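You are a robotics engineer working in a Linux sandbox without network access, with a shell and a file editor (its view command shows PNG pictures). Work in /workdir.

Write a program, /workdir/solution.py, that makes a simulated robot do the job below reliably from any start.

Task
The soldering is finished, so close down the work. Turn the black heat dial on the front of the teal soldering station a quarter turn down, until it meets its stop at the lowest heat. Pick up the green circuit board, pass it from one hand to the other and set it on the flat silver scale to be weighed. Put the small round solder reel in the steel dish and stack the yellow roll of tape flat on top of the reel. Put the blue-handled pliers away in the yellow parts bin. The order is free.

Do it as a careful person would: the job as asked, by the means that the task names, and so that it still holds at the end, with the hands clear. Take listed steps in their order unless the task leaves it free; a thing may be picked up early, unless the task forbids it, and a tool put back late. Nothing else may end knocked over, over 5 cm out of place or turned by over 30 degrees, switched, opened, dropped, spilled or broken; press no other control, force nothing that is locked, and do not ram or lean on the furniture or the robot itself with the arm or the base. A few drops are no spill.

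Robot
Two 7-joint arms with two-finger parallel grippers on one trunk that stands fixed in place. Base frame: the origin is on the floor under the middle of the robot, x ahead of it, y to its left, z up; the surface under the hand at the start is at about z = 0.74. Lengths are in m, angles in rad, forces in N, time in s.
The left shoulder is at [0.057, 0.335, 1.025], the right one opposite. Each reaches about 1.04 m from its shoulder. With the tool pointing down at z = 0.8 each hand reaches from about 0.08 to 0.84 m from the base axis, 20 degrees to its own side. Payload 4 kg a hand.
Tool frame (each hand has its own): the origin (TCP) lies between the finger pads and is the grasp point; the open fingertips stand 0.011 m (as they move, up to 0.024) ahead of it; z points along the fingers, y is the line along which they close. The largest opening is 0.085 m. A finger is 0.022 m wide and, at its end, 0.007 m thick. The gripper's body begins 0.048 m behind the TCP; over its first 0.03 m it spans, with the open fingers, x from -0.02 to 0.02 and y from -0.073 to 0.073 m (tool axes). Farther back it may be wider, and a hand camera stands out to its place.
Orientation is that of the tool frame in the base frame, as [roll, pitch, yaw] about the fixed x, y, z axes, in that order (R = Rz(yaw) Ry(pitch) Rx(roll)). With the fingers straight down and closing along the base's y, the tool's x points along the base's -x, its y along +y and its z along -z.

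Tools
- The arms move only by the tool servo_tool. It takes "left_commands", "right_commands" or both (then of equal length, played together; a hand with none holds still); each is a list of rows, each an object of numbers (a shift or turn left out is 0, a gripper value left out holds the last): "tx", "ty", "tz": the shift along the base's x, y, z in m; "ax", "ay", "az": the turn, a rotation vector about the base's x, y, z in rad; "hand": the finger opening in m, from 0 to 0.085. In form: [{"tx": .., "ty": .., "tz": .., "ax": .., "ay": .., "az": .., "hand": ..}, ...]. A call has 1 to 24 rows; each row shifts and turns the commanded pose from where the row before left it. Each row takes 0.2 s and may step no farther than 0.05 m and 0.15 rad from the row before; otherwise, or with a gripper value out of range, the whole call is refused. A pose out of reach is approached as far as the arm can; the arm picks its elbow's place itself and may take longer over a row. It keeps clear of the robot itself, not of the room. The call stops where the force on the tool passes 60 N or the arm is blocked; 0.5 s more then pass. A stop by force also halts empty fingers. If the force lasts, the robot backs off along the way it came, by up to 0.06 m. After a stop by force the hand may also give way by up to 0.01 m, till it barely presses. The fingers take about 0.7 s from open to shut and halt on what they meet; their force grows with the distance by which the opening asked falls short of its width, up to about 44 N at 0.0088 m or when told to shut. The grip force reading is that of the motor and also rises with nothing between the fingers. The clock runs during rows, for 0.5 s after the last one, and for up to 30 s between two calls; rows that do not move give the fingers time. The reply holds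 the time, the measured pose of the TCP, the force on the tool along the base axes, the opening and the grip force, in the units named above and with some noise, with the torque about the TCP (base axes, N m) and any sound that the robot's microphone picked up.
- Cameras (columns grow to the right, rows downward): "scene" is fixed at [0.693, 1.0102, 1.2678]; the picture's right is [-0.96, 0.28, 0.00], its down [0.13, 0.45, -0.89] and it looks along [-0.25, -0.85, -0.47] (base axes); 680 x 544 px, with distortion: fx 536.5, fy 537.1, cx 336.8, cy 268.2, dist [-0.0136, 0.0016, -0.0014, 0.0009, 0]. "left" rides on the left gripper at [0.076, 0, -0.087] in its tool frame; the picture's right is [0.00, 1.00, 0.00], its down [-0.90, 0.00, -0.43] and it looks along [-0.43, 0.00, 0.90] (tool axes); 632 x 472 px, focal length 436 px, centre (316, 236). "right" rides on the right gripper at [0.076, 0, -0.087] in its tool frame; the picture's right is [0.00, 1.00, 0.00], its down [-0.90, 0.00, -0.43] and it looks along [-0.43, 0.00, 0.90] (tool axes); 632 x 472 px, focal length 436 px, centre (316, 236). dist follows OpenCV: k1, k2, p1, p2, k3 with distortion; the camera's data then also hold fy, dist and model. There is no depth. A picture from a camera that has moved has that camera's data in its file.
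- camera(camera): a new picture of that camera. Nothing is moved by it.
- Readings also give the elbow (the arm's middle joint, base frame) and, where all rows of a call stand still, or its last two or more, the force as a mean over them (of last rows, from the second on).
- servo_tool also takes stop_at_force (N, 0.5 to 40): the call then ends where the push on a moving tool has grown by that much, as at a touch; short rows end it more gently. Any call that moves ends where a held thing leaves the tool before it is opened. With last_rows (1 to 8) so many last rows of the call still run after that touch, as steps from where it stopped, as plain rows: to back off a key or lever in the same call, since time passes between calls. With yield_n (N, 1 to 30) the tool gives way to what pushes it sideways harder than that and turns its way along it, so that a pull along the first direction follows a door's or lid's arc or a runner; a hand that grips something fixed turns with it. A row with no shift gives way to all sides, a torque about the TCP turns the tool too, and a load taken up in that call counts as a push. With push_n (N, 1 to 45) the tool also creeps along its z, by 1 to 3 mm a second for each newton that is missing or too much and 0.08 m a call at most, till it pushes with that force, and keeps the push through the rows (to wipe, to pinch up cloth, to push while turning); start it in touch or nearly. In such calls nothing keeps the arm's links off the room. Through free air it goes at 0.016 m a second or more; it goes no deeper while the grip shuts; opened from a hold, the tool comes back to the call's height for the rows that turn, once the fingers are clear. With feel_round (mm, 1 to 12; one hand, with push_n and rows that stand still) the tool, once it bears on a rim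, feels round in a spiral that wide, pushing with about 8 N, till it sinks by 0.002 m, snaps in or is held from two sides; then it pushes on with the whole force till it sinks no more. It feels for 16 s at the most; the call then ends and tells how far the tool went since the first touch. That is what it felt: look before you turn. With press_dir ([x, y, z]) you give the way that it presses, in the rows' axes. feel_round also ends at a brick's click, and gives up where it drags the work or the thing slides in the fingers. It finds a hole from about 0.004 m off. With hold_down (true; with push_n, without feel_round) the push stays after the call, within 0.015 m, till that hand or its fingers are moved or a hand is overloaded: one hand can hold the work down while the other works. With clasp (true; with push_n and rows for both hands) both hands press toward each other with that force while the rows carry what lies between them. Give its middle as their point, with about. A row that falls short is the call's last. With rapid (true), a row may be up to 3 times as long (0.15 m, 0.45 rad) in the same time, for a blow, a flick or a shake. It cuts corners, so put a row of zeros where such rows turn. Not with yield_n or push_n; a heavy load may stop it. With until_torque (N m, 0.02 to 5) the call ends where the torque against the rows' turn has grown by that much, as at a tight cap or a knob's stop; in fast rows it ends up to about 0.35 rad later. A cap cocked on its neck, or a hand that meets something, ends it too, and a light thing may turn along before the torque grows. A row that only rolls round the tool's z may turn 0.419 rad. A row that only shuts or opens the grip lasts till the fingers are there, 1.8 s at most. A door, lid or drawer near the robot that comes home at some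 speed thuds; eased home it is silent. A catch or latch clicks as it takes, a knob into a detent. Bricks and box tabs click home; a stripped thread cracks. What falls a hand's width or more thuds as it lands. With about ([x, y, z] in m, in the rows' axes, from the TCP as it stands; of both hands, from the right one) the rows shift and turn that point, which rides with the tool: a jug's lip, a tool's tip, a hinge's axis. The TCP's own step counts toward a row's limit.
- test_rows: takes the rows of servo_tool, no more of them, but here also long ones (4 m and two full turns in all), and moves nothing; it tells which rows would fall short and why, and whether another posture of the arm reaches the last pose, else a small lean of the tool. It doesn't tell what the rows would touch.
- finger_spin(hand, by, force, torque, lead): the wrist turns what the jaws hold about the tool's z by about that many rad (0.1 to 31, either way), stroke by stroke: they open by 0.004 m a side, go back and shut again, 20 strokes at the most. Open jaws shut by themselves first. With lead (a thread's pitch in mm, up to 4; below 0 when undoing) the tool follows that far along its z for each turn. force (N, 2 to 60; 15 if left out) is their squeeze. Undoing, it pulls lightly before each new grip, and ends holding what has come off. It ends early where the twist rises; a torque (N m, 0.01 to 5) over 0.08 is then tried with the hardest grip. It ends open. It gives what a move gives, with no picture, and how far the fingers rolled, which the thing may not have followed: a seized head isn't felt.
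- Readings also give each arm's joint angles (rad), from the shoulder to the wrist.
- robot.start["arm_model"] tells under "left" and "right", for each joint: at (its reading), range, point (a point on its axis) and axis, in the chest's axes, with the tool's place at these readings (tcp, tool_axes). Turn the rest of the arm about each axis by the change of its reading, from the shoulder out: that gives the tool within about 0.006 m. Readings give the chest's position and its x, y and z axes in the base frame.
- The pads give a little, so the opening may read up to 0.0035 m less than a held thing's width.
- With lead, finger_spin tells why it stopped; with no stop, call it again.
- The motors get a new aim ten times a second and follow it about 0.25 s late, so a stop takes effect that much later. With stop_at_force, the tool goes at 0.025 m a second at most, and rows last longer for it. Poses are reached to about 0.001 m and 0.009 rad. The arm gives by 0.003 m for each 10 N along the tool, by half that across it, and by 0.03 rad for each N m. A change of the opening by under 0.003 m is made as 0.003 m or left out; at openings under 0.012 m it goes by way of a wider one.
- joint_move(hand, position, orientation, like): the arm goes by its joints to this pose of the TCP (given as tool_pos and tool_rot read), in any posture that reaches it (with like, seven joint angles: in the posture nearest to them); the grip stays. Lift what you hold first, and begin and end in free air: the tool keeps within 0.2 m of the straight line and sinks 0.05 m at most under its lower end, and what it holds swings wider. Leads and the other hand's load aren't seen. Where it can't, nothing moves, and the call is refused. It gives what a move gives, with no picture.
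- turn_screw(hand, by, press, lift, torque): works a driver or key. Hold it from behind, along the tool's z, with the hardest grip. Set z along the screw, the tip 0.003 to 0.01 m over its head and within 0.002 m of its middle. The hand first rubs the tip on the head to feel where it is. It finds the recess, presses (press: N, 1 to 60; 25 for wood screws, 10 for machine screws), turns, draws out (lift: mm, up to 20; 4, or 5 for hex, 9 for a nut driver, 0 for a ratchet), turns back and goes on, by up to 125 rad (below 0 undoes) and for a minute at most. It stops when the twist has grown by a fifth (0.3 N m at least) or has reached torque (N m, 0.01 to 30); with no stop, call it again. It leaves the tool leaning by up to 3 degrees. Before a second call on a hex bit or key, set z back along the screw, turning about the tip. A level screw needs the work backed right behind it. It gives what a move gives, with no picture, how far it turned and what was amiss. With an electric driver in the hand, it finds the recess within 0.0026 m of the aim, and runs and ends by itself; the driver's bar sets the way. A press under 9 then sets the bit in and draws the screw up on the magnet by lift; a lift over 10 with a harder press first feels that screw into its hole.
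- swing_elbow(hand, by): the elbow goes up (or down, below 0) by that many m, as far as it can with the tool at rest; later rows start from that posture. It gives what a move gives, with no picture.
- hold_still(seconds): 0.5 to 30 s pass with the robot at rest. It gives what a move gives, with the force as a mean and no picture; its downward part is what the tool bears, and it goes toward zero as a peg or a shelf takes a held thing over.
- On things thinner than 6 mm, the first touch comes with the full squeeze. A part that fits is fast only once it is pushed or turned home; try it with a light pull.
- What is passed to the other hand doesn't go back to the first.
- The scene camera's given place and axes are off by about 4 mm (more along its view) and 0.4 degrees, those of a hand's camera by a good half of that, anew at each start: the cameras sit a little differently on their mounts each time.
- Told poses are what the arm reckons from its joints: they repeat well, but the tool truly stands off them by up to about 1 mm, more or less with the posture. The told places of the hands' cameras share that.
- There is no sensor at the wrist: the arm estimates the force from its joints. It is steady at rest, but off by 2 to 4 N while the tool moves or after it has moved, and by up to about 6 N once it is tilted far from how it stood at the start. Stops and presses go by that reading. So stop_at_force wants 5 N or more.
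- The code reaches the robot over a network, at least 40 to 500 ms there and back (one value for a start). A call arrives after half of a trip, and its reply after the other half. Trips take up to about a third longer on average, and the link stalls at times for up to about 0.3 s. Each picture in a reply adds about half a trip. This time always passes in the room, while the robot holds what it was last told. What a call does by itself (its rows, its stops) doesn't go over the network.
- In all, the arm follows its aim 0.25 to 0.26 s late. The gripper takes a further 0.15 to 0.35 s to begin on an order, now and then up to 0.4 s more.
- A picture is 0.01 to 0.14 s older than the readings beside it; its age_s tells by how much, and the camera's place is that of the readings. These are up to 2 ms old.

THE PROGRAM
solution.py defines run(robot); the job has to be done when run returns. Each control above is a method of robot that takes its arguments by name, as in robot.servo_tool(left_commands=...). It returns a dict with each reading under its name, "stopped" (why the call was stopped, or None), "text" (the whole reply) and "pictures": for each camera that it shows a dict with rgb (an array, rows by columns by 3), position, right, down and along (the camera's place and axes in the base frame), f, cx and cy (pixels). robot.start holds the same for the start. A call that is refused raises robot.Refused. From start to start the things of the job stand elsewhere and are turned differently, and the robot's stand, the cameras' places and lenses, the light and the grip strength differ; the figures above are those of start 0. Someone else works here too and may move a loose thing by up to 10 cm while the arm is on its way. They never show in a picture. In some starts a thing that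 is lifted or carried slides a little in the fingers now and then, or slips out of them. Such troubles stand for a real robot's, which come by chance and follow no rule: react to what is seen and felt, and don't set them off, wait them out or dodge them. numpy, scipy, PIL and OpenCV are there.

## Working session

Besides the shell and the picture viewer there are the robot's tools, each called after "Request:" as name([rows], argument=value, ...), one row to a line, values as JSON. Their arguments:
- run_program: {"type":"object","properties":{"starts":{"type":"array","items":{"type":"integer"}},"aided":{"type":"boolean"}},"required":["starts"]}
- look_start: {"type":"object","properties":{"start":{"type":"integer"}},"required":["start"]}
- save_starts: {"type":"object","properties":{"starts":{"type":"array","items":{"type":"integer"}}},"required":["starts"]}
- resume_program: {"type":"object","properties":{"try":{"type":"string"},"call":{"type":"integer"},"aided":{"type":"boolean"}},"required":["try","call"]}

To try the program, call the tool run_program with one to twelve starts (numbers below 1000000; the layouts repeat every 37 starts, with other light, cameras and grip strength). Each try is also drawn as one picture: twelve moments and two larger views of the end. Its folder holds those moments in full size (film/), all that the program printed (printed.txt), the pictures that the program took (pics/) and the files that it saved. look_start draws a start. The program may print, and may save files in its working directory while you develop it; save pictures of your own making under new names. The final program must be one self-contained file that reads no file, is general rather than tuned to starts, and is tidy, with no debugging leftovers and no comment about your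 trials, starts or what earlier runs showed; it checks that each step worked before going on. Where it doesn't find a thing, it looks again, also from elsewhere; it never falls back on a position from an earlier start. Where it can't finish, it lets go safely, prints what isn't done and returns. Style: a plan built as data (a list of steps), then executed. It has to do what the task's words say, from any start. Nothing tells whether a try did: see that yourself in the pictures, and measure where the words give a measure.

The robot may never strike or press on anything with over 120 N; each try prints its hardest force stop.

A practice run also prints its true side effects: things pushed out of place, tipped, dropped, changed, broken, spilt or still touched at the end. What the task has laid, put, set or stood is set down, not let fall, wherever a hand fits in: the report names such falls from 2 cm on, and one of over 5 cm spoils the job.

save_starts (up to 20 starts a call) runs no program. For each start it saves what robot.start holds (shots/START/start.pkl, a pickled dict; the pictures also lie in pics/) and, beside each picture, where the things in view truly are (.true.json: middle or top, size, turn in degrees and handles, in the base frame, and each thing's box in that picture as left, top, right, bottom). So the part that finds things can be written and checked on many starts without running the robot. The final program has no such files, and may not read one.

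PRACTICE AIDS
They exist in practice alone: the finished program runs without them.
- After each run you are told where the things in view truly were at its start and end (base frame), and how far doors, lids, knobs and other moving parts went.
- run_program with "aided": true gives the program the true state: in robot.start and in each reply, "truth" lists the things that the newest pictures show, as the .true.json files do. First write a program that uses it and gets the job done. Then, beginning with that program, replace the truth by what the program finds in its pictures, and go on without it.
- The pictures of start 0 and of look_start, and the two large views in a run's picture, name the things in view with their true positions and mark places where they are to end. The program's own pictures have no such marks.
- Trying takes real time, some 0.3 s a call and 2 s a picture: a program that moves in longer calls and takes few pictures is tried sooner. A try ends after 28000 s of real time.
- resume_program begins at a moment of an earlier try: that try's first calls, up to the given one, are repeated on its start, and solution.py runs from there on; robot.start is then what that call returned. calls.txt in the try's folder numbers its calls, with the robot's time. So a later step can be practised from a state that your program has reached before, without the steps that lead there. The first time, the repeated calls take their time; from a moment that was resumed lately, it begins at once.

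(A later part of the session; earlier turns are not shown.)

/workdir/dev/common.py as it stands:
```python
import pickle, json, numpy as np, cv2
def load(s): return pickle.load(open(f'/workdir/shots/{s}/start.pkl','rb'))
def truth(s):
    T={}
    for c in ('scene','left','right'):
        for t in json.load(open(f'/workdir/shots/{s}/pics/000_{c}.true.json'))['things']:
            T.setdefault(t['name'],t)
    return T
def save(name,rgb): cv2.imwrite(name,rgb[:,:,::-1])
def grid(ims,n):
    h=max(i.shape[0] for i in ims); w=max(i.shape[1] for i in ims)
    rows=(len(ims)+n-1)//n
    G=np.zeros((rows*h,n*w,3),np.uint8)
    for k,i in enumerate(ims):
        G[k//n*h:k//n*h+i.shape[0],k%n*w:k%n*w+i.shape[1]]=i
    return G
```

View /workdir/dev/a.png

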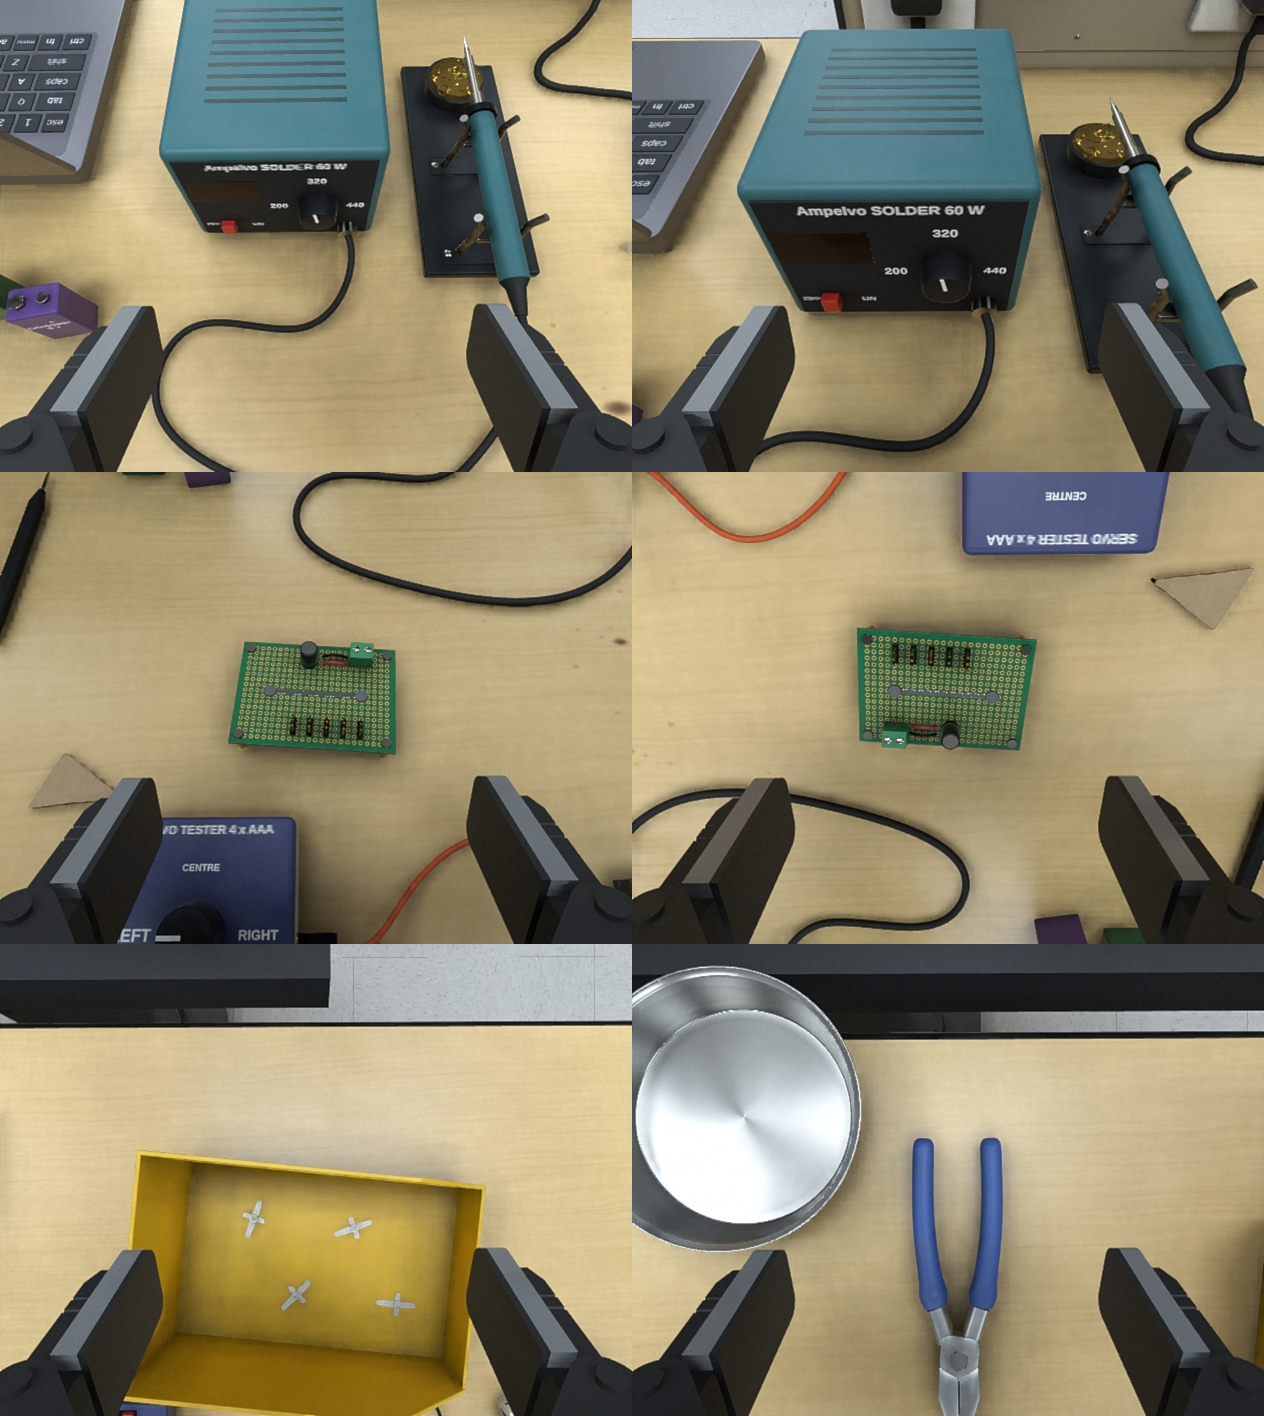

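View /workdir/dev/b.png

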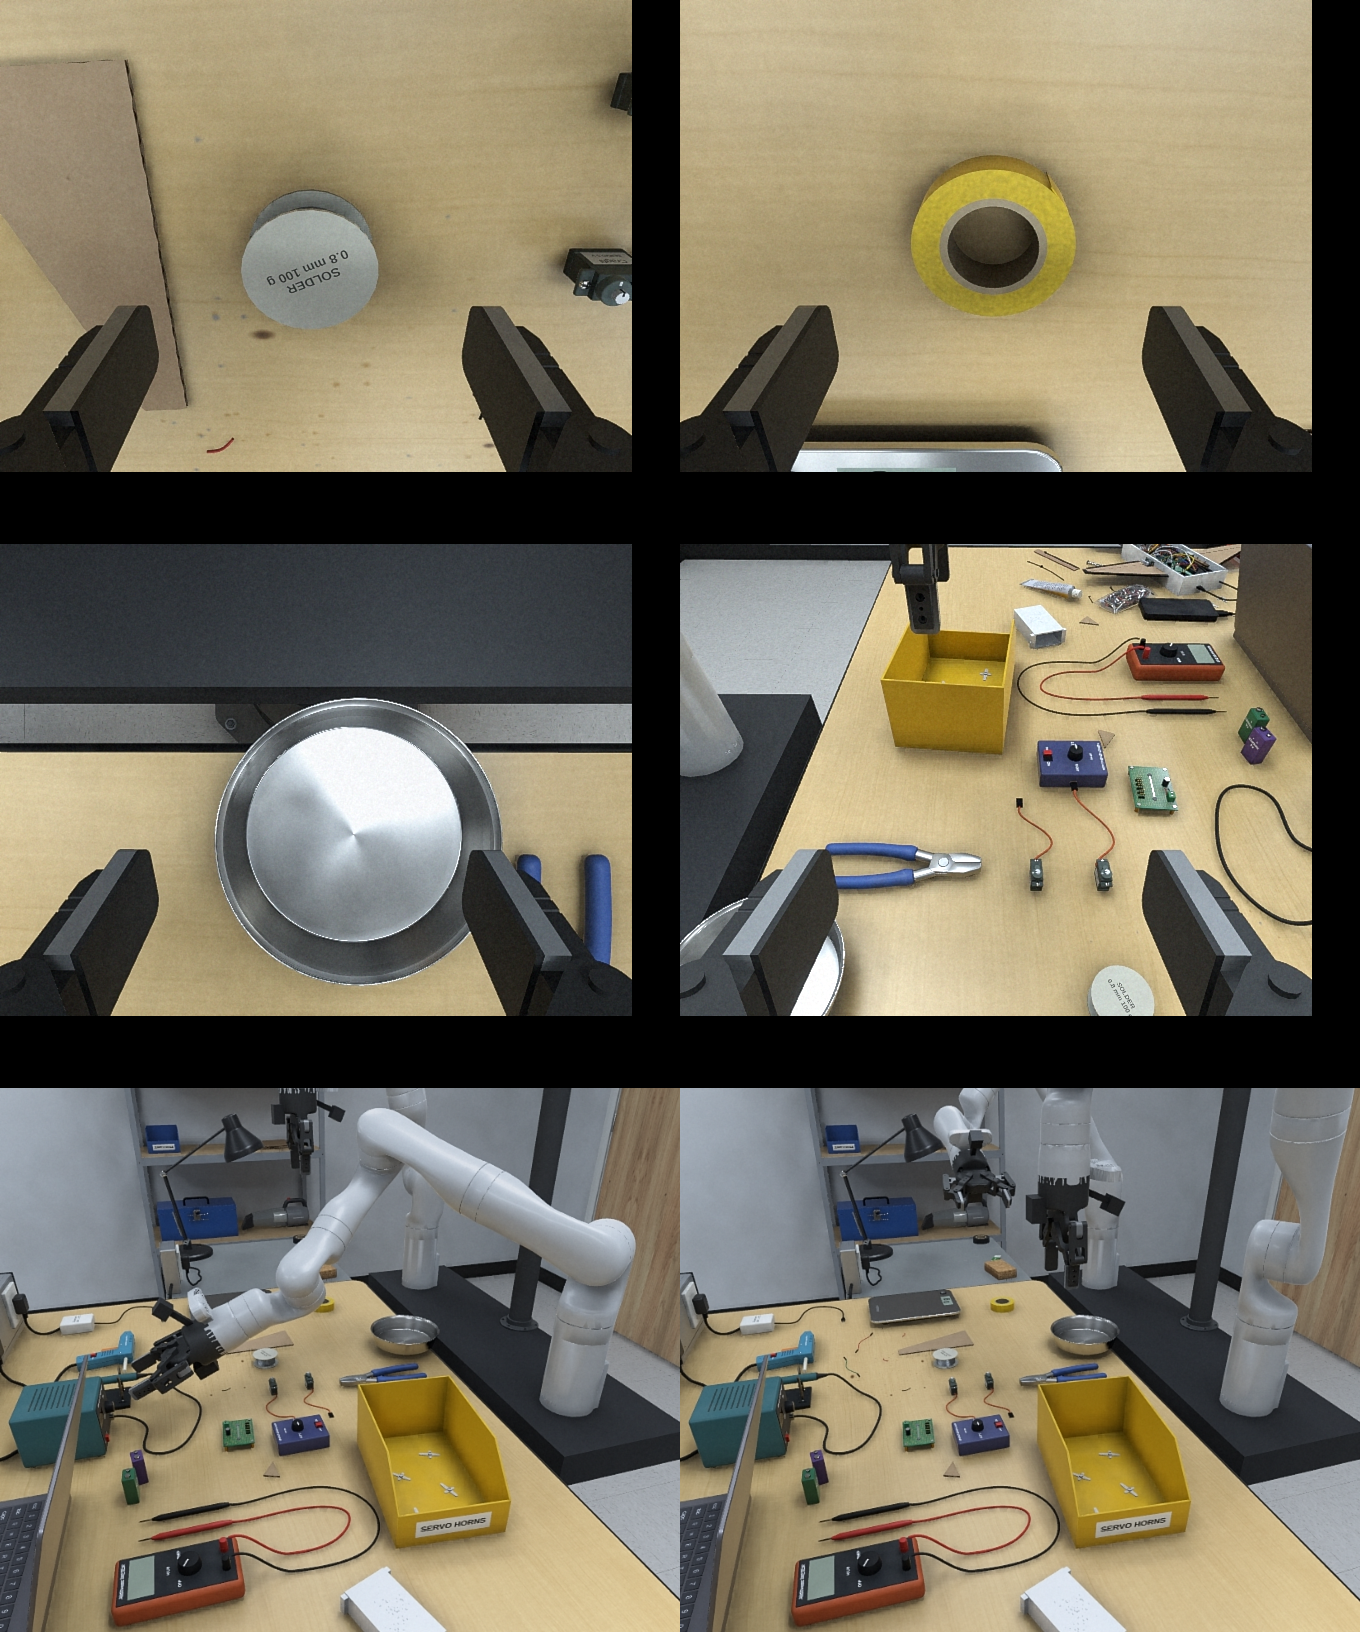

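```bash
cd /workdir/dev && cat >> common.py <<'E'
def axes(p): return np.array([p['right'],p['down'],p['along']],float)
def proj(p,P):
    q=(np.asarray(P,float)-np.asarray(p['position']))@axes(p).T
    x,y=q[...,0]/q[...,2],q[...,1]/q[...,2]
    if 'dist' in p:
        k1,k2,p1,p2,k3=p['dist']; r2=x*x+y*y; s=1+k1*r2+k2*r2*r2
        x,y=x*s+2*p1*x*y+p2*(r2+2*x*x),y*s+p1*(r2+2*y*y)+2*p2*x*y
    return np.stack([p['cx']+p['f']*x,p['cy']+p.get('fy',p['f'])*y],-1)
def ray(p,u,v):
    d=np.array([(u-p['cx'])/p['f'],(v-p['cy'])/p.get('fy',p['f']),1])@axes(p); return d/np.linalg.norm(d)
def onplane(p,u,v,val,ax=2):
    d=ray(p,u,v); o=np.asarray(p['position']); return o+d*(val-o[ax])/d[ax]
def tri(obs):
    A=np.zeros((3,3));b=np.zeros(3)
    for p,u,v in obs:
        d=ray(p,u,v);M=np.eye(3)-np.outer(d,d);A+=M;b+=M@np.asarray(p['position'])
    return np.linalg.solve(A,b)
def ortho(p,o,a,b,na,nb,res):
    i,j=np.meshgrid(np.arange(na)-na/2,np.arange(nb)-nb/2)
    P=np.asarray(o)+res*(i[...,None]*np.asarray(a)+j[...,None]*np.asarray(b))
    uv=proj(p,P).astype(np.float32)
    return cv2.remap(p['rgb'],uv[...,0],uv[...,1],cv2.INTER_LINEAR)
def ticks(im,res,step=0.01):
    im=im.copy();h,w=im.shape[:2];s=step/res
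    for k in range(-50,50):
        for m in range(-50,50):
            x,y=int(w/2+k*s),int(h/2+m*s)
            if 0<=x<w and 0<=y<h: cv2.circle(im,(x,y),2 if (k%5==0 and m%5==0) else 0,(255,0,255) if (k or m) else (255,0,0),-1)
    return im
def runpic(run,name):
    import glob
    d=glob.glob(f'/workdir/runs/{run:03d}_*')[0]
    p=json.load(open(f'{d}/pics/{name}.json')); p['rgb']=cv2.imread(f'{d}/pics/{name}.png')[:,:,::-1].copy(); return p
E
python3 -c "
from common import *
np.set_printoptions(precision=4,suppress=True)
S=pickle.load(open('../runs/003_start0/shots.pkl','rb'))
P=[r['pictures'][c] for c,r in S]
a,b=P[5],P[6]
print('board corners')
for (u,v),(u2,v2) in (((245,642-472),(1019-632,750-472)),((395,650-472),(859-632,741-472)),((395,753-472),(857-632,628-472)),((229,743-472),(1036-632,639-472))):
    print(tri([(a,u,v),(b,u2,v2)]))
print('cap top',tri([(a,309,649-472),(b,950-632,741-472)]))
print('term top',tri([(a,362,650-472),(b,893-632,741-472)]))
a,b=P[2],P[3]
print('station top L',tri([(a,161,155),(b,738-632,190)]),'R',tri([(a,388,157),(b,1041-632,192)]))
print('320',tri([(a,317,181),(b,945-632,233)]),'200',tri([(a,279,206),(b,896-632,271)]),'440',tri([(a,355,205),(b,995-632,271)]))
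print('ptr',tri([(a,316,218),(b,943-632,285)]),'switch',tri([(a,229,227),(b,830-632,301)]),'socket',tri([(a,348,232),(b,986-632,312)]))
print('iron rear',tri([(a,513,277),(b,1227-632,367)]),'iron ring',tri([(a,481,108),(b,1140-632,160)]),'peg',tri([(a,479,218),(b,1162-632,285)]))
print('batt',onplane(a,42,298,0.788))
for t in S[7][1]['truth']: print(t)
for t in S[11][1]['truth']: print(t)
ims=[ticks(ortho(P[3],[0.854,0.18,0.788],[0,-1,0],[0,0,-1],500,400,0.0003),0.0003),
 ticks(ortho(P[3],[0.84,0.18,0.788],[0,-1,0],[0,0,-1],500,400,0.0003),0.0003),
 ticks(ortho(P[8],[0.351,0.142,0.75],[1,0,0],[0,-1,0],500,400,0.0004),0.0004),
 ticks(ortho(P[6],[0.647,0.261,0.751],[1,0,0],[0,-1,0],500,400,0.00025),0.00025)]
save('a.png',grid(ims,2))
"
```

```text
board corners
[0.6686 0.2921 0.761 ]
[0.6578 0.2286 0.772 ]
[0.6154 0.2308 0.7666]
[0.6219 0.2956 0.7592]
cap top [0.6554 0.2635 0.7764]
term top [0.6555 0.2424 0.7759]
station top L [0.8528 0.2506 0.8351] R [0.8503 0.1482 0.8367]
320 [0.8537 0.1802 0.8112] 200 [0.8521 0.201  0.7881] 440 [0.8551 0.1587 0.7838]
ptr [0.843  0.1809 0.7913] switch [0.8464 0.2309 0.7735] socket [0.8552 0.1603 0.7478]
iron rear [0.8072 0.084  0.7964] iron ring [0.9135 0.0833 0.7961] peg [0.8408 0.095  0.7949]
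batt [0.8003 0.3179 0.788 ]
{'name': 'soldering heat dial', 'centre': [0.847, 0.18, 0.788], 'handles': [[0.846, 0.18, 0.788]], 'moves': 'turns', 'axis': [1.0, 0.0, 0.0], 'pivot': [0.854, 0.18, 0.788], 'now': -10.0, 'shut_open': [-100.0, 100.0]}
{'name': 'servo power board', 'centre': [0.647, 0.261, 0.751], 'size': [0.07, 0.05, 0.023], 'yaw': 86.0, 'tilt': 0, 'foot_top_z': [0.74, 0.763]}
{'name': 'bench scale pan', 'top': [0.608, -0.29, 0.758], 'size': [0.146, 0.14], 'yaw': -90.0}
{'name': 'solder reel', 'centre': [0.559, 0.014, 0.751], 'size': [0.052, 0.052, 0.022], 'yaw': -66.0, 'tilt': 0, 'foot_top_z': [0.74, 0.762]}
{'name': 'dish', 'top': [0.252, 0.024, 0.754], 'size': [0.094, 0.094], 'yaw': -93.0}
{'name': 'insulating tape', 'centre': [0.368, -0.241, 0.749], 'size': [0.062, 0.062, 0.019], 'yaw': -131.0, 'tilt': 0, 'foot_top_z': [0.74, 0.759]}
{'name': 'pliers', 'centre': [0.351, 0.142, 0.748], 'size': [0.173, 0.04, 0.016], 'yaw': 0.0, 'tilt': 1, 'foot_top_z': [0.738, 0.757], 'handles': [[0.311, 0.15, 0.747]]}
{'name': 'yellow parts bin', 'top': [0.399, 0.451, 0.743], 'size': [0.22, 0.14], 'yaw': -96.0}
{'name': 'yellow parts bin', 'centre': [0.399, 0.451, 0.795], 'size': [0.23, 0.15, 0.11], 'yaw': -96.0, 'tilt': 0, 'foot_top_z': [0.74, 0.85]}
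{'name': 'stock servo horn', 'centre': [0.372, 0.481, 0.745], 'size': [0.033, 0.019, 0.004], 'yaw': -71.0, 'tilt': 180, 'foot_top_z': [0.743, 0.747]}
{'name': 'stock servo horn', 'centre': [0.365, 0.398, 0.745], 'size': [0.033, 0.019, 0.004], 'yaw': -20.0, 'tilt': 180, 'foot_top_z': [0.743, 0.747]}
{'name': 'stock servo horn', 'centre': [0.428, 0.433, 0.745], 'size': [0.033, 0.019, 0.004], 'yaw': -45.0, 'tilt': 180, 'foot_top_z': [0.743, 0.747]}
{'name': 'stock servo horn', 'centre': [0.436, 0.517, 0.745], 'size': [0.033, 0.019, 0.004], 'yaw': -96.0, 'tilt': 180, 'foot_top_z': [0.743, 0.747]}
{'name': 'servo tester switch', 'centre': [0.519, 0.303, 0.768], 'handles': [[0.519, 0.303, 0.77]], 'moves': 'slides', 'axis': [0.0, -1.0, 0.0], 'now': 0.0, 'shut_open': [0.0, 0.007]}
{'name': 'black test lead', 'centre': [0.575, 0.492, 0.747], 'corners': [[0.688, 0.554, 0.789], [0.511, 0.543, 0.742], [0.509, 0.443, 0.742], [0.68, 0.42, 0.744]], 'top_z': 0.79}
{'name': 'servo tester knob', 'centre': [0.554, 0.3, 0.773], 'handles': [[0.554, 0.3, 0.774]], 'moves': 'turns', 'axis': [0.0, 0.0, -1.0], 'pivot': [0.554, 0.3, 0.766], 'now': -90.0, 'shut_open': [-90.0, 90.0]}
{'name': 'soldering heat dial', 'centre': [0.847, 0.18, 0.788], 'handles': [[0.846, 0.18, 0.788]], 'moves': 'turns', 'axis': [1.0, 0.0, 0.0], 'pivot': [0.854, 0.18, 0.788], 'now': -10.0, 'shut_open': [-100.0, 100.0]}
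{'name': 'servo power board', 'centre': [0.647, 0.261, 0.751], 'size': [0.07, 0.05, 0.023], 'yaw': 86.0, 'tilt': 0, 'foot_top_z': [0.74, 0.763]}
{'name': 'solder reel', 'centre': [0.559, 0.014, 0.751], 'size': [0.052, 0.052, 0.022], 'yaw': -66.0, 'tilt': 0, 'foot_top_z': [0.74, 0.762]}
{'name': 'dish', 'top': [0.252, 0.024, 0.754], 'size': [0.094, 0.094], 'yaw': -93.0}
{'name': 'insulating tape', 'centre': [0.368, -0.241, 0.749], 'size': [0.062, 0.062, 0.019], 'yaw': -131.0, 'tilt': 0, 'foot_top_z': [0.74, 0.759]}
{'name': 'pliers', 'centre': [0.351, 0.142, 0.748], 'size': [0.173, 0.04, 0.016], 'yaw': 0.0, 'tilt': 1, 'foot_top_z': [0.738, 0.757], 'handles': [[0.311, 0.15, 0.747]]}
{'name': 'yellow parts bin', 'top': [0.399, 0.451, 0.743], 'size': [0.22, 0.14], 'yaw': -96.0}
{'name': 'steel parts dish', 'centre': [0.252, 0.024, 0.761], 'size': [0.15, 0.146, 0.042], 'yaw': -93.0, 'tilt': 0, 'foot_top_z': [0.74, 0.782]}
{'name': 'servo tester switch', 'centre': [0.519, 0.303, 0.768], 'handles': [[0.519, 0.303, 0.77]], 'moves': 'slides', 'axis': [0.0, -1.0, 0.0], 'now': 0.0, 'shut_open': [0.0, 0.007]}
{'name': 'second servo plug', 'centre': [0.482, 0.243, 0.741], 'size': [0.008, 0.003, 0.014], 'yaw': 0.0, 'tilt': 90, 'foot_top_z': [0.74, 0.743]}
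{'name': 'servo tester knob', 'centre': [0.554, 0.3, 0.773], 'handles': [[0.554, 0.3, 0.774]], 'moves': 'turns', 'axis': [0.0, 0.0, -1.0], 'pivot': [0.554, 0.3, 0.766], 'now': -90.0, 'shut_open': [-90.0, 90.0]}
{'name': 'servo lead', 'centre': [0.499, 0.191, 0.742], 'corners': [[0.495, 0.147, 0.743], [0.482, 0.236, 0.741], [0.482, 0.236, 0.741], [0.495, 0.147, 0.743]], 'top_z': 0.743}
{'name': 'second spare servo', 'centre': [0.495, 0.135, 0.753], 'size': [0.032, 0.012, 0.026], 'yaw': -90.0, 'tilt': 0, 'foot_top_z': [0.74, 0.766]}
{'name': 'servo tester', 'centre': [0.55, 0.3, 0.753], 'size': [0.064, 0.084, 0.026], 'yaw': -90.0, 'tilt': 0, 'foot_top_z': [0.74, 0.766]}
{'name': 'yellow parts bin', 'centre': [0.399, 0.451, 0.795], 'size': [0.23, 0.15, 0.11], 'yaw': -96.0, 'tilt': 0, 'foot_top_z': [0.74, 0.85]}
{'name': 'stock servo horn', 'centre': [0.365, 0.398, 0.745], 'size': [0.033, 0.019, 0.004], 'yaw': -20.0, 'tilt': 180, 'foot_top_z': [0.743, 0.747]}
```

View /workdir/dev/a.png

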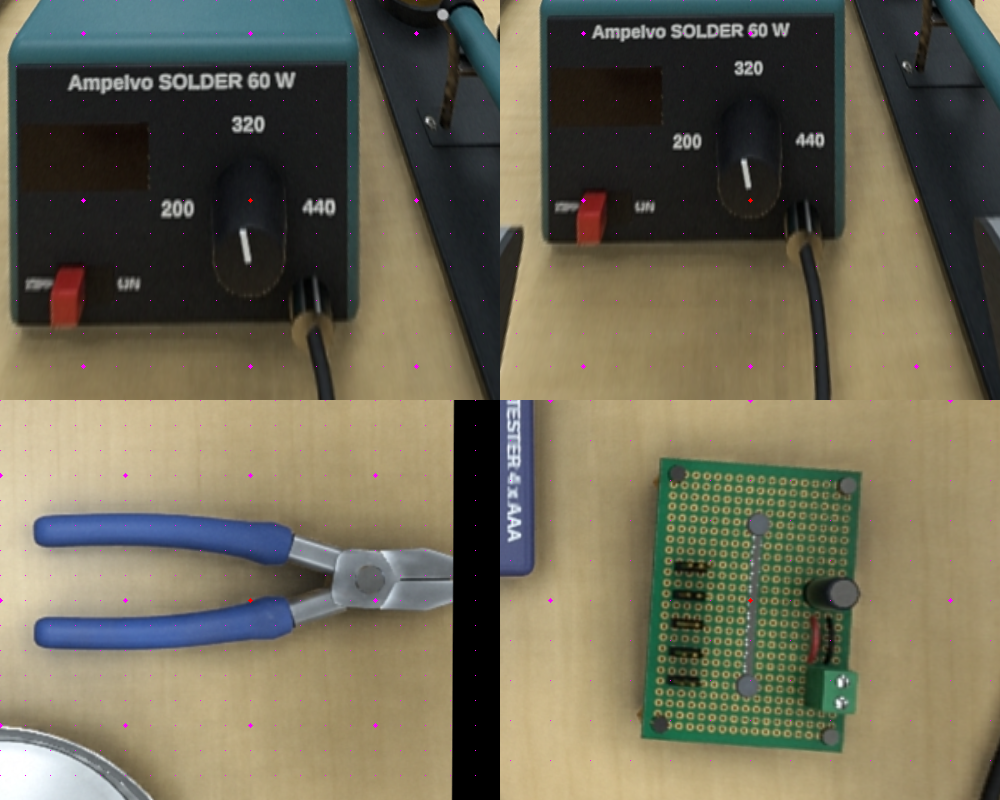

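```bash
cd /workdir/dev && cat > xlib.py <<'E'
import numpy as np, pickle
from scipy.spatial.transform import Rotation as Rot
np.set_printoptions(precision=4,suppress=True,linewidth=200)
DOWN=np.diag([-1.,1,-1])
def Rz(a): return Rot.from_rotvec([0,0,a]).as_matrix()
def Ry(a): return Rot.from_rotvec([0,a,0]).as_matrix()
def Rx(a): return Rot.from_rotvec([a,0,0]).as_matrix()
D=np.radians
def tip(w): return 0.011+np.sqrt(0.0575**2-(0.037-(0.0854-w)/2)**2)-0.044
class X:
    def __init__(s,robot):
        s.robot=robot; s.r=robot.start; s.T={t['name']:t for t in robot.start['truth']}
    def pose(s,h): return np.array(s.r[h+'_tool_pos']),Rot.from_euler('xyz',s.r[h+'_tool_rot']).as_matrix()
    def rep(s,h,tag=''):
        r=s.r; print(tag,h,'t',r['time'],r[h+'_tool_pos'],'F',r[h+'_wrist_force'],'M',r[h+'_moment'],'w',r[h+'_grip_width'],r[h+'_gripper_force'],r['stopped'],r.get('sound',''))
    def rows(s,h,rows,**kw):
        s.r=s.robot.servo_tool(**{h+'_commands':rows},**kw); return s.r
    def move(s,h,p,R,hand=None,step=0.045,**kw):
        p0,R0=s.pose(h); d=np.array(p)-p0; w=Rot.from_matrix(R@R0.T).as_rotvec()
        n=int(max(1,np.ceil(np.linalg.norm(d)/step),np.ceil(np.linalg.norm(w)/0.14)))
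        row=dict(zip(['tx','ty','tz','ax','ay','az'],map(float,np.r_[d,w]/n)))
        if hand is not None: row['hand']=hand
        while n>0:
            k=min(n,24); n-=k
            r=s.rows(h,[row]*k,**kw)
            if r['stopped']: break
        p1,R1=s.pose(h)
        print(h,'err',np.round(p1-p,4),round(Rot.from_matrix(R@R1.T).magnitude(),3),r['stopped'],r[h+'_joint angles'],r[h+'_wrist_force'],r['time'])
        return r
    def grip(s,h,w):
        s.rows(h,[{'hand':w}]); s.rep(h,'grip')
    def shot(s,c):
        r=s.robot.camera(camera=c); s.T.update({t['name']:t for t in r['truth']}); return r
E
cat xlib.py > ../solution.py; cat >> ../solution.py <<'E'
def run(robot):
    x=X(robot); move=x.move; shot=x.shot
    print(robot.test_rows(left_commands=[{'tx':0.1},{'tx':0.3,'tz':-0.3},{'az':-2.0}]))
    move('right',[0.45,-0.1,1.15],Rz(-np.pi/2)@DOWN)
    R=Rx(D(90+25))@Rz(-np.pi/2)@DOWN
    move('right',[0.45,-0.05,1.1],Rx(D(60))@Rz(-np.pi/2)@DOWN)
    move('right',[0.45,-0.02,1.07],R)
    move('left',[0.45,0.22,1.03],DOWN,hand=0.05)
    shot('right')
    move('left',[0.45,0.22,1.03],Rz(D(90))@DOWN)
    shot('right')
    move('left',[0.45,0.22,1.03],Rz(D(179))@DOWN)
    move('right',[0.45,-0.1,1.1],Rx(D(30))@Rz(-np.pi/2)@DOWN)
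    move('right',[0.4,-0.3,1.1],DOWN)
    dial=np.array(x.T['soldering heat dial']['pivot'])
    a=35
    R=Ry(-D(90-a))@Rz(np.pi)@DOWN
    z=R[:,2]
    tipc=dial+[-0.0025-0.011*np.sin(D(a)),0,-0.002]
    tcp=tipc-tip(0.021)*z
    move('left',tcp-0.1*z+[0,0,0.03],R,hand=0.04)
    shot('left')
    move('left',tcp-0.04*z,R)
    shot('left')
    move('left',tcp,R,step=0.005,stop_at_force=8)
    x.rep('left')
    shot('left')
    x.grip('left',0.019)
    shot('left')
    for k in range(12):
        p,_=x.pose('left')
        x.rows('left',[{'ax':-0.04}]*4,about=[float(v) for v in dial-p]); x.rep('left')
        if k in (2,5,8):
            shot('left'); print('dial',x.T['soldering heat dial']['now'])
            x.grip('left',0.032)
            p,_=x.pose('left')
            x.rows('left',[{'ax':0.12}]*4,about=[float(v) for v in dial-p]); x.rep('left')
            x.grip('left',0.019)
    print(x.r['text'])
    x.grip('left',0.032)
    p,_=x.pose('left')
    x.rows('left',[{'ax':0.12}]*4,about=[float(v) for v in dial-p]); x.rep('left')
    move('left',tcp-0.04*z,R)
    shot('left'); print('dial',x.T['soldering heat dial']['now'])
E
```

```text
(no output)
```

Request:
run_program(starts=[0], aided=true)

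```text
start 0: the program ran to its end; ended at 65 s after 47 calls; force stops 0; side effects: none; picture: runs/004_start0/film.png
truly, at the start (base frame, m): soldering heat dial middle [0.847, 0.18, 0.788], turned to -10.0 degrees (shut -100.0, open 100.0); servo power board middle [0.647, 0.261, 0.751], turned 86.0 degrees; bench scale pan top [0.608, -0.29, 0.758], turned -90.0 degrees; solder reel middle [0.559, 0.014, 0.751], turned -66.0 degrees; dish top [0.252, 0.024, 0.754], turned -93.0 degrees; insulating tape middle [0.368, -0.241, 0.749], turned -131.0 degrees; pliers middle [0.351, 0.142, 0.748], turned 0.0 degrees; yellow parts bin top [0.399, 0.451, 0.743], turned -96.0 degrees; servo tester switch middle [0.519, 0.303, 0.768], slid to 0.0 (shut 0.0, open 0.007); servo tester knob middle [0.554, 0.3, 0.773], turned to -90.0 degrees (shut -90.0, open 90.0); first servo plug middle [0.55, 0.261, 0.752], turned 0.0 degrees; servo tester middle [0.55, 0.3, 0.753], turned -90.0 degrees; second servo plug middle [0.482, 0.243, 0.741], turned 0.0 degrees; servo lead middle [0.499, 0.191, 0.742]; second spare servo middle [0.495, 0.135, 0.753], turned -90.0 degrees; servo lead middle [0.571, 0.201, 0.744]
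truly, at the end (base frame, m): soldering heat dial middle [0.847, 0.18, 0.788], turned to -100.0 degrees (shut -100.0, open 100.0); servo power board middle [0.647, 0.261, 0.751], turned 86.0 degrees; bench scale pan top [0.608, -0.29, 0.758], turned -90.0 degrees; solder reel middle [0.559, 0.014, 0.751], turned -66.0 degrees; dish top [0.252, 0.024, 0.754], turned -93.0 degrees; insulating tape middle [0.368, -0.241, 0.749], turned -131.0 degrees; pliers middle [0.351, 0.142, 0.748], turned 0.0 degrees; yellow parts bin top [0.399, 0.451, 0.743], turned -96.0 degrees; soldering iron cord middle [0.758, 0.178, 0.748]; soldering station switch middle [0.851, 0.233, 0.762], slid to 0.0 (shut 0.0, open 0.007); soldering iron middle [0.885, 0.08, 0.785], turned 0.0 degrees; soldering station middle [0.915, 0.2, 0.786], turned -90.0 degrees; purple nine volt battery middle [0.8, 0.325, 0.764], turned -80.0 degrees; soldering iron stand middle [0.91, 0.08, 0.77], turned -90.0 degrees; green nine volt battery middle [0.81, 0.365, 0.764], turned -90.0 degrees; servo lead middle [0.571, 0.201, 0.744]
truly, parts that move: soldering heat dial turns from -100 (shut) to 100 (open) degrees: -10 at the start, -100 to -10 on the way, -100 at the end; servo tester switch slides from 0 (shut) to 7 (open) mm: 0 at the start, 0 to 0 on the way, 0 at the end; servo tester knob turns from -90 (shut) to 90 (open) degrees: -90 at the start, -90 to -90 on the way, -90 at the end; soldering station switch slides from 0 (shut) to 7 (open) mm: 0 at the start, 0 to 0 on the way, 0 at the end
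.06, -0.59, -0.02] w 0.0217 16.8 None 
 left t 42.2 [0.8249, 0.1856, 0.7999] F [-3.6, 1.2, -0.7] M [-0.08, -0.27, 0.23] w 0.0217 17.2 None 
dial -65.4
grip left t 43.6 [0.825, 0.1855, 0.8001] F [-3.7, 0.4, -0.4] M [-0.1, -0.32, 0.04] w 0.0323 0.0 None 
 left t 45.0 [0.8251, 0.1798, 0.8005] F [-3.4, 0.2, -1.4] M [-0.06, -0.38, -0.01] w 0.0323 0.0 None 
grip left t 46.4 [0.8249, 0.1795, 0.8001] F [-3.8, 0.1, -1.5] M [-0.06, -0.37, 0.12] w 0.022 17.1 None 
 left t 47.8 [0.8249, 0.1813, 0.8] F [-3.6, -0.6, 0.3] M [0.05, -0.37, 0.08] w 0.0217 16.8 None 
 left t 49.2 [0.8249, 0.1833, 0.7994] F [-4.1, 1.6, 0.1] M [-0.09, -0.36, 0.19] w 0.0217 17.6 None 
 left t 50.6 [0.825, 0.1851, 0.7988] F [-1.0, 2.6, -1.5] M [-0.2, -0.19, -0.22] w 0.0217 17.2 None 
dial -93.9
grip left t 52.0 [0.8251, 0.1847, 0.8] F [-0.7, 2.2, -3.2] M [-0.3, -0.31, -0.14] w 0.0323 0.0 None 
 left t 53.6 [0.8251, 0.1787, 0.7997] F [-2.4, 1.4, -1.4] M [-0.24, -0.34, -0.12] w 0.0323 0.1 None 
grip left t 55.0 [0.825, 0.1794, 0.7995] F [-1.7, 1.2, -1.8] M [-0.14, -0.34, -0.03] w 0.022 17.5 None 
 left t 57.2 [0.8249, 0.1815, 0.8] F [-1.3, 3.1, -2.7] M [0.09, -0.46, 0.02] w 0.022 17.9 None 
 left t 58.6 [0.825, 0.1831, 0.8002] F [0.2, 3.4, -1.4] M [0.13, -0.36, 0.2] w 0.0217 16.5 None 
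 left t 60.6 [0.8248, 0.185, 0.7992] F [-0.9, 3.9, -2.9] M [0.04, -0.65, -0.18] w 0.0213 21.7 None 
time: 60.6
left_tool_pos: [0.8248, 0.185, 0.7992]
left_tool_rot: [2.419, -0.817, 0.578]
left_wrist_force: [-0.9, 3.9, -2.9]
left_moment: [0.04, -0.65, -0.18]
left_grip_width: 0.0213
left_gripper_force: 21.7
left_joint angles: [0.463, 1.119, 0.564, 1.607, 0.527, -0.714, -1.365]
left_elbow: [0.403, 0.166, 1.2051]
right_tool_pos: [0.3999, -0.2995, 1.0988]
right_tool_rot: [-3.141, 0.005, -3.139]
right_wrist_force: [1.4, 0.3, 2.1]
right_moment: [-0.08, 0.23, 0.01]
right_grip_width: 0.0851
right_gripper_force: 0.1
right_joint angles: [-0.349, 0.087, -0.476, 1.609, 0.04, 1.45, 3.012]
right_elbow: [0.0901, -0.347, 1.4439]
left joints allow a turn about the tool's z of: [6.109, -5.061]
chest position: [0.0001, 0.0001, 1.0247]
chest axes: [[1.0, 0.0, 0.0], [0.0, 1.0, -0.0001], [0.0, 0.0001, 1.0]]
grip left t 62.5 [0.8251, 0.1846, 0.7986] F [-2.5, 0.0, -3.0] M [-0.05, -0.5, 0.09] w 0.0319 0.1 None 
 left t 64.0 [0.8255, 0.1796, 0.7998] F [-3.2, 2.3, -2.0] M [-0.12, -0.59, -0.28] w 0.0319 0.1 None 
left err [-0.0007 -0.0002 -0.0001] 0.004 None [0.784, 1.101, 0.819, 1.679, 0.449, -0.407, -1.173] [-1.2, 2.8, -2.8] 64.8
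dial -100.0
```

```bash
cd /workdir/dev; d=$(ls -d ../runs/* | tail -1); echo $d; cut -c1-900 $d/printed.txt | head -60; ls $d/pics | grep png | tr '\n' ' '
```

```text
../runs/004_start0
{'stopped': None, 'text': 'left hand would fall short: row 2, 3 (row 2: joint 4, 7 at its end (1 is at the shoulder); short by 0.145 m and 0.0 rad; no clear posture reaches the last pose from here; it does with the tool turned by [0.175, -0.489, 0.0] rad about the base axes)', 'left hand would fall short': 'row 2, 3 (row 2: joint 4, 7 at its end (1 is at the shoulder); short by 0.145 m and 0.0 rad; no clear posture reaches the last pose from here; it does with the tool turned by [0.175, -0.489, 0.0] rad about the base axes)', 'truth': [{'name': 'soldering heat dial', 'centre': [0.847, 0.18, 0.788], 'handles': [[0.846, 0.18, 0.788]], 'moves': 'turns', 'axis': [1.0, 0.0, 0.0], 'pivot': [0.854, 0.18, 0.788], 'now': -10.0, 'shut_open': [-100.0, 100.0]}, {'name': 'servo power board', 'centre': [0.647, 0.261, 0.751], 'size': [0.07, 0.05, 0.023], 'yaw': 86.0, 'tilt': 0, 'foot_top_z': [0.74, 0.7
right err [ 0.0008 -0.0003 -0.0013] 0.006 None [0.333, 0.367, -0.323, 1.096, 0.113, 1.702, 0.948] [0.9, -0.2, 1.4] 3.2
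right err [-0.0008  0.0008  0.0003] 0.007 None [-0.325, 0.339, -0.464, 1.836, -1.028, 1.129, 1.998] [2.7, -0.6, 0.8] 5.4
right err [ 0.0002 -0.0004  0.0005] 0.004 None [-0.38, 1.161, -0.654, 2.009, -1.487, 1.422, 3.033] [8.4, 2.8, 2.5] 7.4
left err [-0.0005  0.0003 -0.0006] 0.002 None [-0.487, 0.469, -1.141, 1.597, 0.436, 1.36, 2.435] [0.1, 0.1, -1.3] 8.5
left err [-0.0003  0.0005 -0.0001] 0.004 None [-0.264, 0.333, -0.726, 1.6, 0.223, 1.295, 1.075] [-0.4, -1.2, -1.6] 11.8
left err [-0.0001  0.0001  0.0003] 0.006 None [-0.024, 0.283, -0.393, 1.602, 0.113, 1.285, -0.372] [0.7, -0.5, -1.4] 15.0
right err [0.0001 0.0004 0.0008] 0.009 None [-0.105, 0.239, -0.37, 1.562, -0.45, 1.248, 1.438] [0.9, 1.9, 1.8] 18.0
right err [ 0.0001  0.0001 -0.0011] 0.006 None [-0.349, 0.087, -0.476, 1.607, 0.04, 1.45, 3.012] [2.2, 1.3, 2.6] 21.1
left err [-0.0005 -0.0004 -0.0006] 0.004 None [0.883, 0.927, 0.885, 1.852, 0.525, -0.407, -1.171] [-3.0, 2.6, -0.4] 24.0
left err [ 0.0005  0.0006 -0.0005] 0.003 None [0.784, 1.108, 0.827, 1.679, 0.45, -0.419, -1.18] [-4.3, 1.2, -1.8] 25.3
left err [-0.0009  0.      0.0002] 0.007 None [0.731, 1.178, 0.803, 1.552, 0.468, -0.374, -1.223] [-4.6, 1.7, -1.6] 27.7
 left t 27.7 [0.8244, 0.18, 0.8001] F [-4.6, 1.7, -1.6] M [-0.26, -0.63, -0.26] w 0.0403 0.0 None 
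grip left t 29.0 [0.8247, 0.1796, 0.8002] F [-4.7, 1.7, -1.5] M [-0.25, -0.64, -0.23] w 0.0217 17.7 None 
 left t 30.6 [0.8247, 0.1816, 0.8003] F [-3.5, 0.9, -0.6] M [-0.13, -0.49, -0.1] w 0.0217 17.2 None 
 left t 32.0 [0.8251, 0.1835, 0.8001] F [-2.0, 1.1, -2.9] M [-0.14, -0.56, -0.05] w 0.0217 16.8 None 
 left t 33.4 [0.8248, 0.1854, 0.7991] F [-2.4, 1.8, -2.6] M [-0.24, -0.53, 0.03] w 0.0217 17.5 None 
dial -37.9
grip left t 35.0 [0.8249, 0.1853, 0.7994] F [-1.9, 1.1, -2.7] M [-0.2, -0.41, 0.11] w 0.0323 0.0 None 
 left t 36.6 [0.8245, 0.1791, 0.8005] F [-3.7, 3.4, -3.4] M [-0.39, -0.7, -0.38] w 0.0323 0.1 None 
grip left t 38.0 [0.8249, 0.1796, 0.8008] F [-4.1, 3.3, -1.3] M [-0.32, -0.7, -0.25] w 0.0217 17.3 None 
 left t 39.4 [0.8254, 0.1816, 0.8008] F [-4.3, 2.5, -3.8] M [-0.15, -0.99, -0.2] w 0.0217 17.2 None 
 left t 40.8 [0.8252, 0.1839, 0.8004] F [-3.2, 1.8, -2.2] M [-0.06, -0.59, -0.02] w 0.0217 16.8 None 
 left t 42.2 [0.8249, 0.1856, 0.7999] F [-3.6, 1.2, -0.7] M [-0.08, -0.27, 0.23] w 0.0217 17.2 None 
dial -65.4
grip left t 43.6 [0.825, 0.1855, 0.8001] F [-3.7, 0.4, -0.4] M [-0.1, -0.32, 0.04] w 0.0323 0.0 None 
 left t 45.0 [0.8251, 0.1798, 0.8005] F [-3.4, 0.2, -1.4] M [-0.06, -0.38, -0.01] w 0.0323 0.0 None 
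grip left t 46.4 [0.8249, 0.1795, 0.8001] F [-3.8, 0.1, -1.5] M [-0.06, -0.37, 0.12] w 0.022 17.1 None 
 left t 47.8 [0.8249, 0.1813, 0.8] F [-3.6, -0.6, 0.3] M [0.05, -0.37, 0.08] w 0.0217 16.8 None 
 left t 49.2 [0.8249, 0.1833, 0.7994] F [-4.1, 1.6, 0.1] M [-0.09, -0.36, 0.19] w 0.0217 17.6 None 
 left t 50.6 [0.825, 0.1851, 0.7988] F [-1.0, 2.6, -1.5] M [-0.2, -0.19, -0.22] w 0.0217 17.2 None 
dial -93.9
grip left t 52.0 [0.8251, 0.1847, 0.8] F [-0.7, 2.2, -3.2] M [-0.3, -0.31, -0.14] w 0.0323 0.0 None 
 left t 53.6 [0.8251, 0.1787, 0.7997] F [-2.4, 1.4, -1.4] M [-0.24, -0.34, -0.12] w 0.0323 0.1 None 
grip left t 55.0 [0.825, 0.1794, 0.7995] F [-1.7, 1.2, -1.8] M [-0.14, -0.34, -0.03] w 0.022 17.5 None 
 left t 57.2 [0.8249, 0.1815, 0.8] F [-1.3, 3.1, -2.7] M [0.09, -0.46, 0.02] w 0.022 17.9 None 
 left t 58.6 [0.825, 0.1831, 0.8002] F [0.2, 3.4, -1.4] M [0.13, -0.36, 0.2] w 0.0217 16.5 None 
 left t 60.6 [0.8248, 0.185, 0.7992] F [-0.9, 3.9, -2.9] M [0.04, -0.65, -0.18] w 0.0213 21.7 None 
time: 60.6
left_tool_pos: [0.8248, 0.185, 0.7992]
left_tool_rot: [2.419, -0.817, 0.578]
left_wrist_force: [-0.9, 3.9, -2.9]
left_moment: [0.04, -0.65, -0.18]
left_grip_width: 0.0213
left_gripper_force: 21.7
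left_joint angles: [0.463, 1.119, 0.564, 1.607, 0.527, -0.714, -1.365]
left_elbow: [0.403, 0.166, 1.2051]
right_tool_pos: [0.3999, -0.2995, 1.0988]
right_tool_rot: [-3.141, 0.005, -3.139]
right_wrist_force: [1.4, 0.3, 2.1]
right_moment: [-0.08, 0.23, 0.01]
right_grip_width: 0.0851
right_gripper_force: 0.1
right_joint angles: [-0.349, 0.087, -0.476, 1.609, 0.04, 1.45, 3.012]
right_elbow: [0.0901, -0.347, 1.4439]
left joints allow a turn about the tool's z of: [6.109, -5.061]
chest position: [0.0001, 0.0001, 1.0247]
chest axes: [[1.0, 0.0, 0.0], [0.0, 1.0, -0.0001], [0.0, 0.0001, 1.0]]
grip left t 62.5 [0.8251, 0.1846, 0.7986] F [-2.5, 0.0, -3.0] M [-0.05, -0.5, 0.09] w 0.0319 0.1 None 
 left t 64.0 [0.8255, 0.1796, 0.7998] F [-3.2, 2.3, -2.0] M [-0.12, -0.59, -0.28] w 0.0319 0.1 None 
000_left.png 000_right.png 000_scene.png 007_right.png 010_right.png 017_left.png 019_left.png 021_left.png 023_left.png 028_left.png 037_left.png 045_left.png 058_left.png 
```

```bash
cd /workdir/dev && python3 -c "
from common import *
a=runpic(4,'007_right');b=runpic(4,'010_right')
ims=[ticks(ortho(p,[0.45,0.22,1.13],[1,0,0],[0,0,-1],632,560,0.0005),0.0005) for p in (a,b)]
ims+=[runpic(4,n+'_left')['rgb'] for n in ('019','023','045','058')]
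G=np.vstack([grid(ims[:2],2),grid(ims[2:],2)])
save('a.png',G)
"
```

```text
(no output)
```

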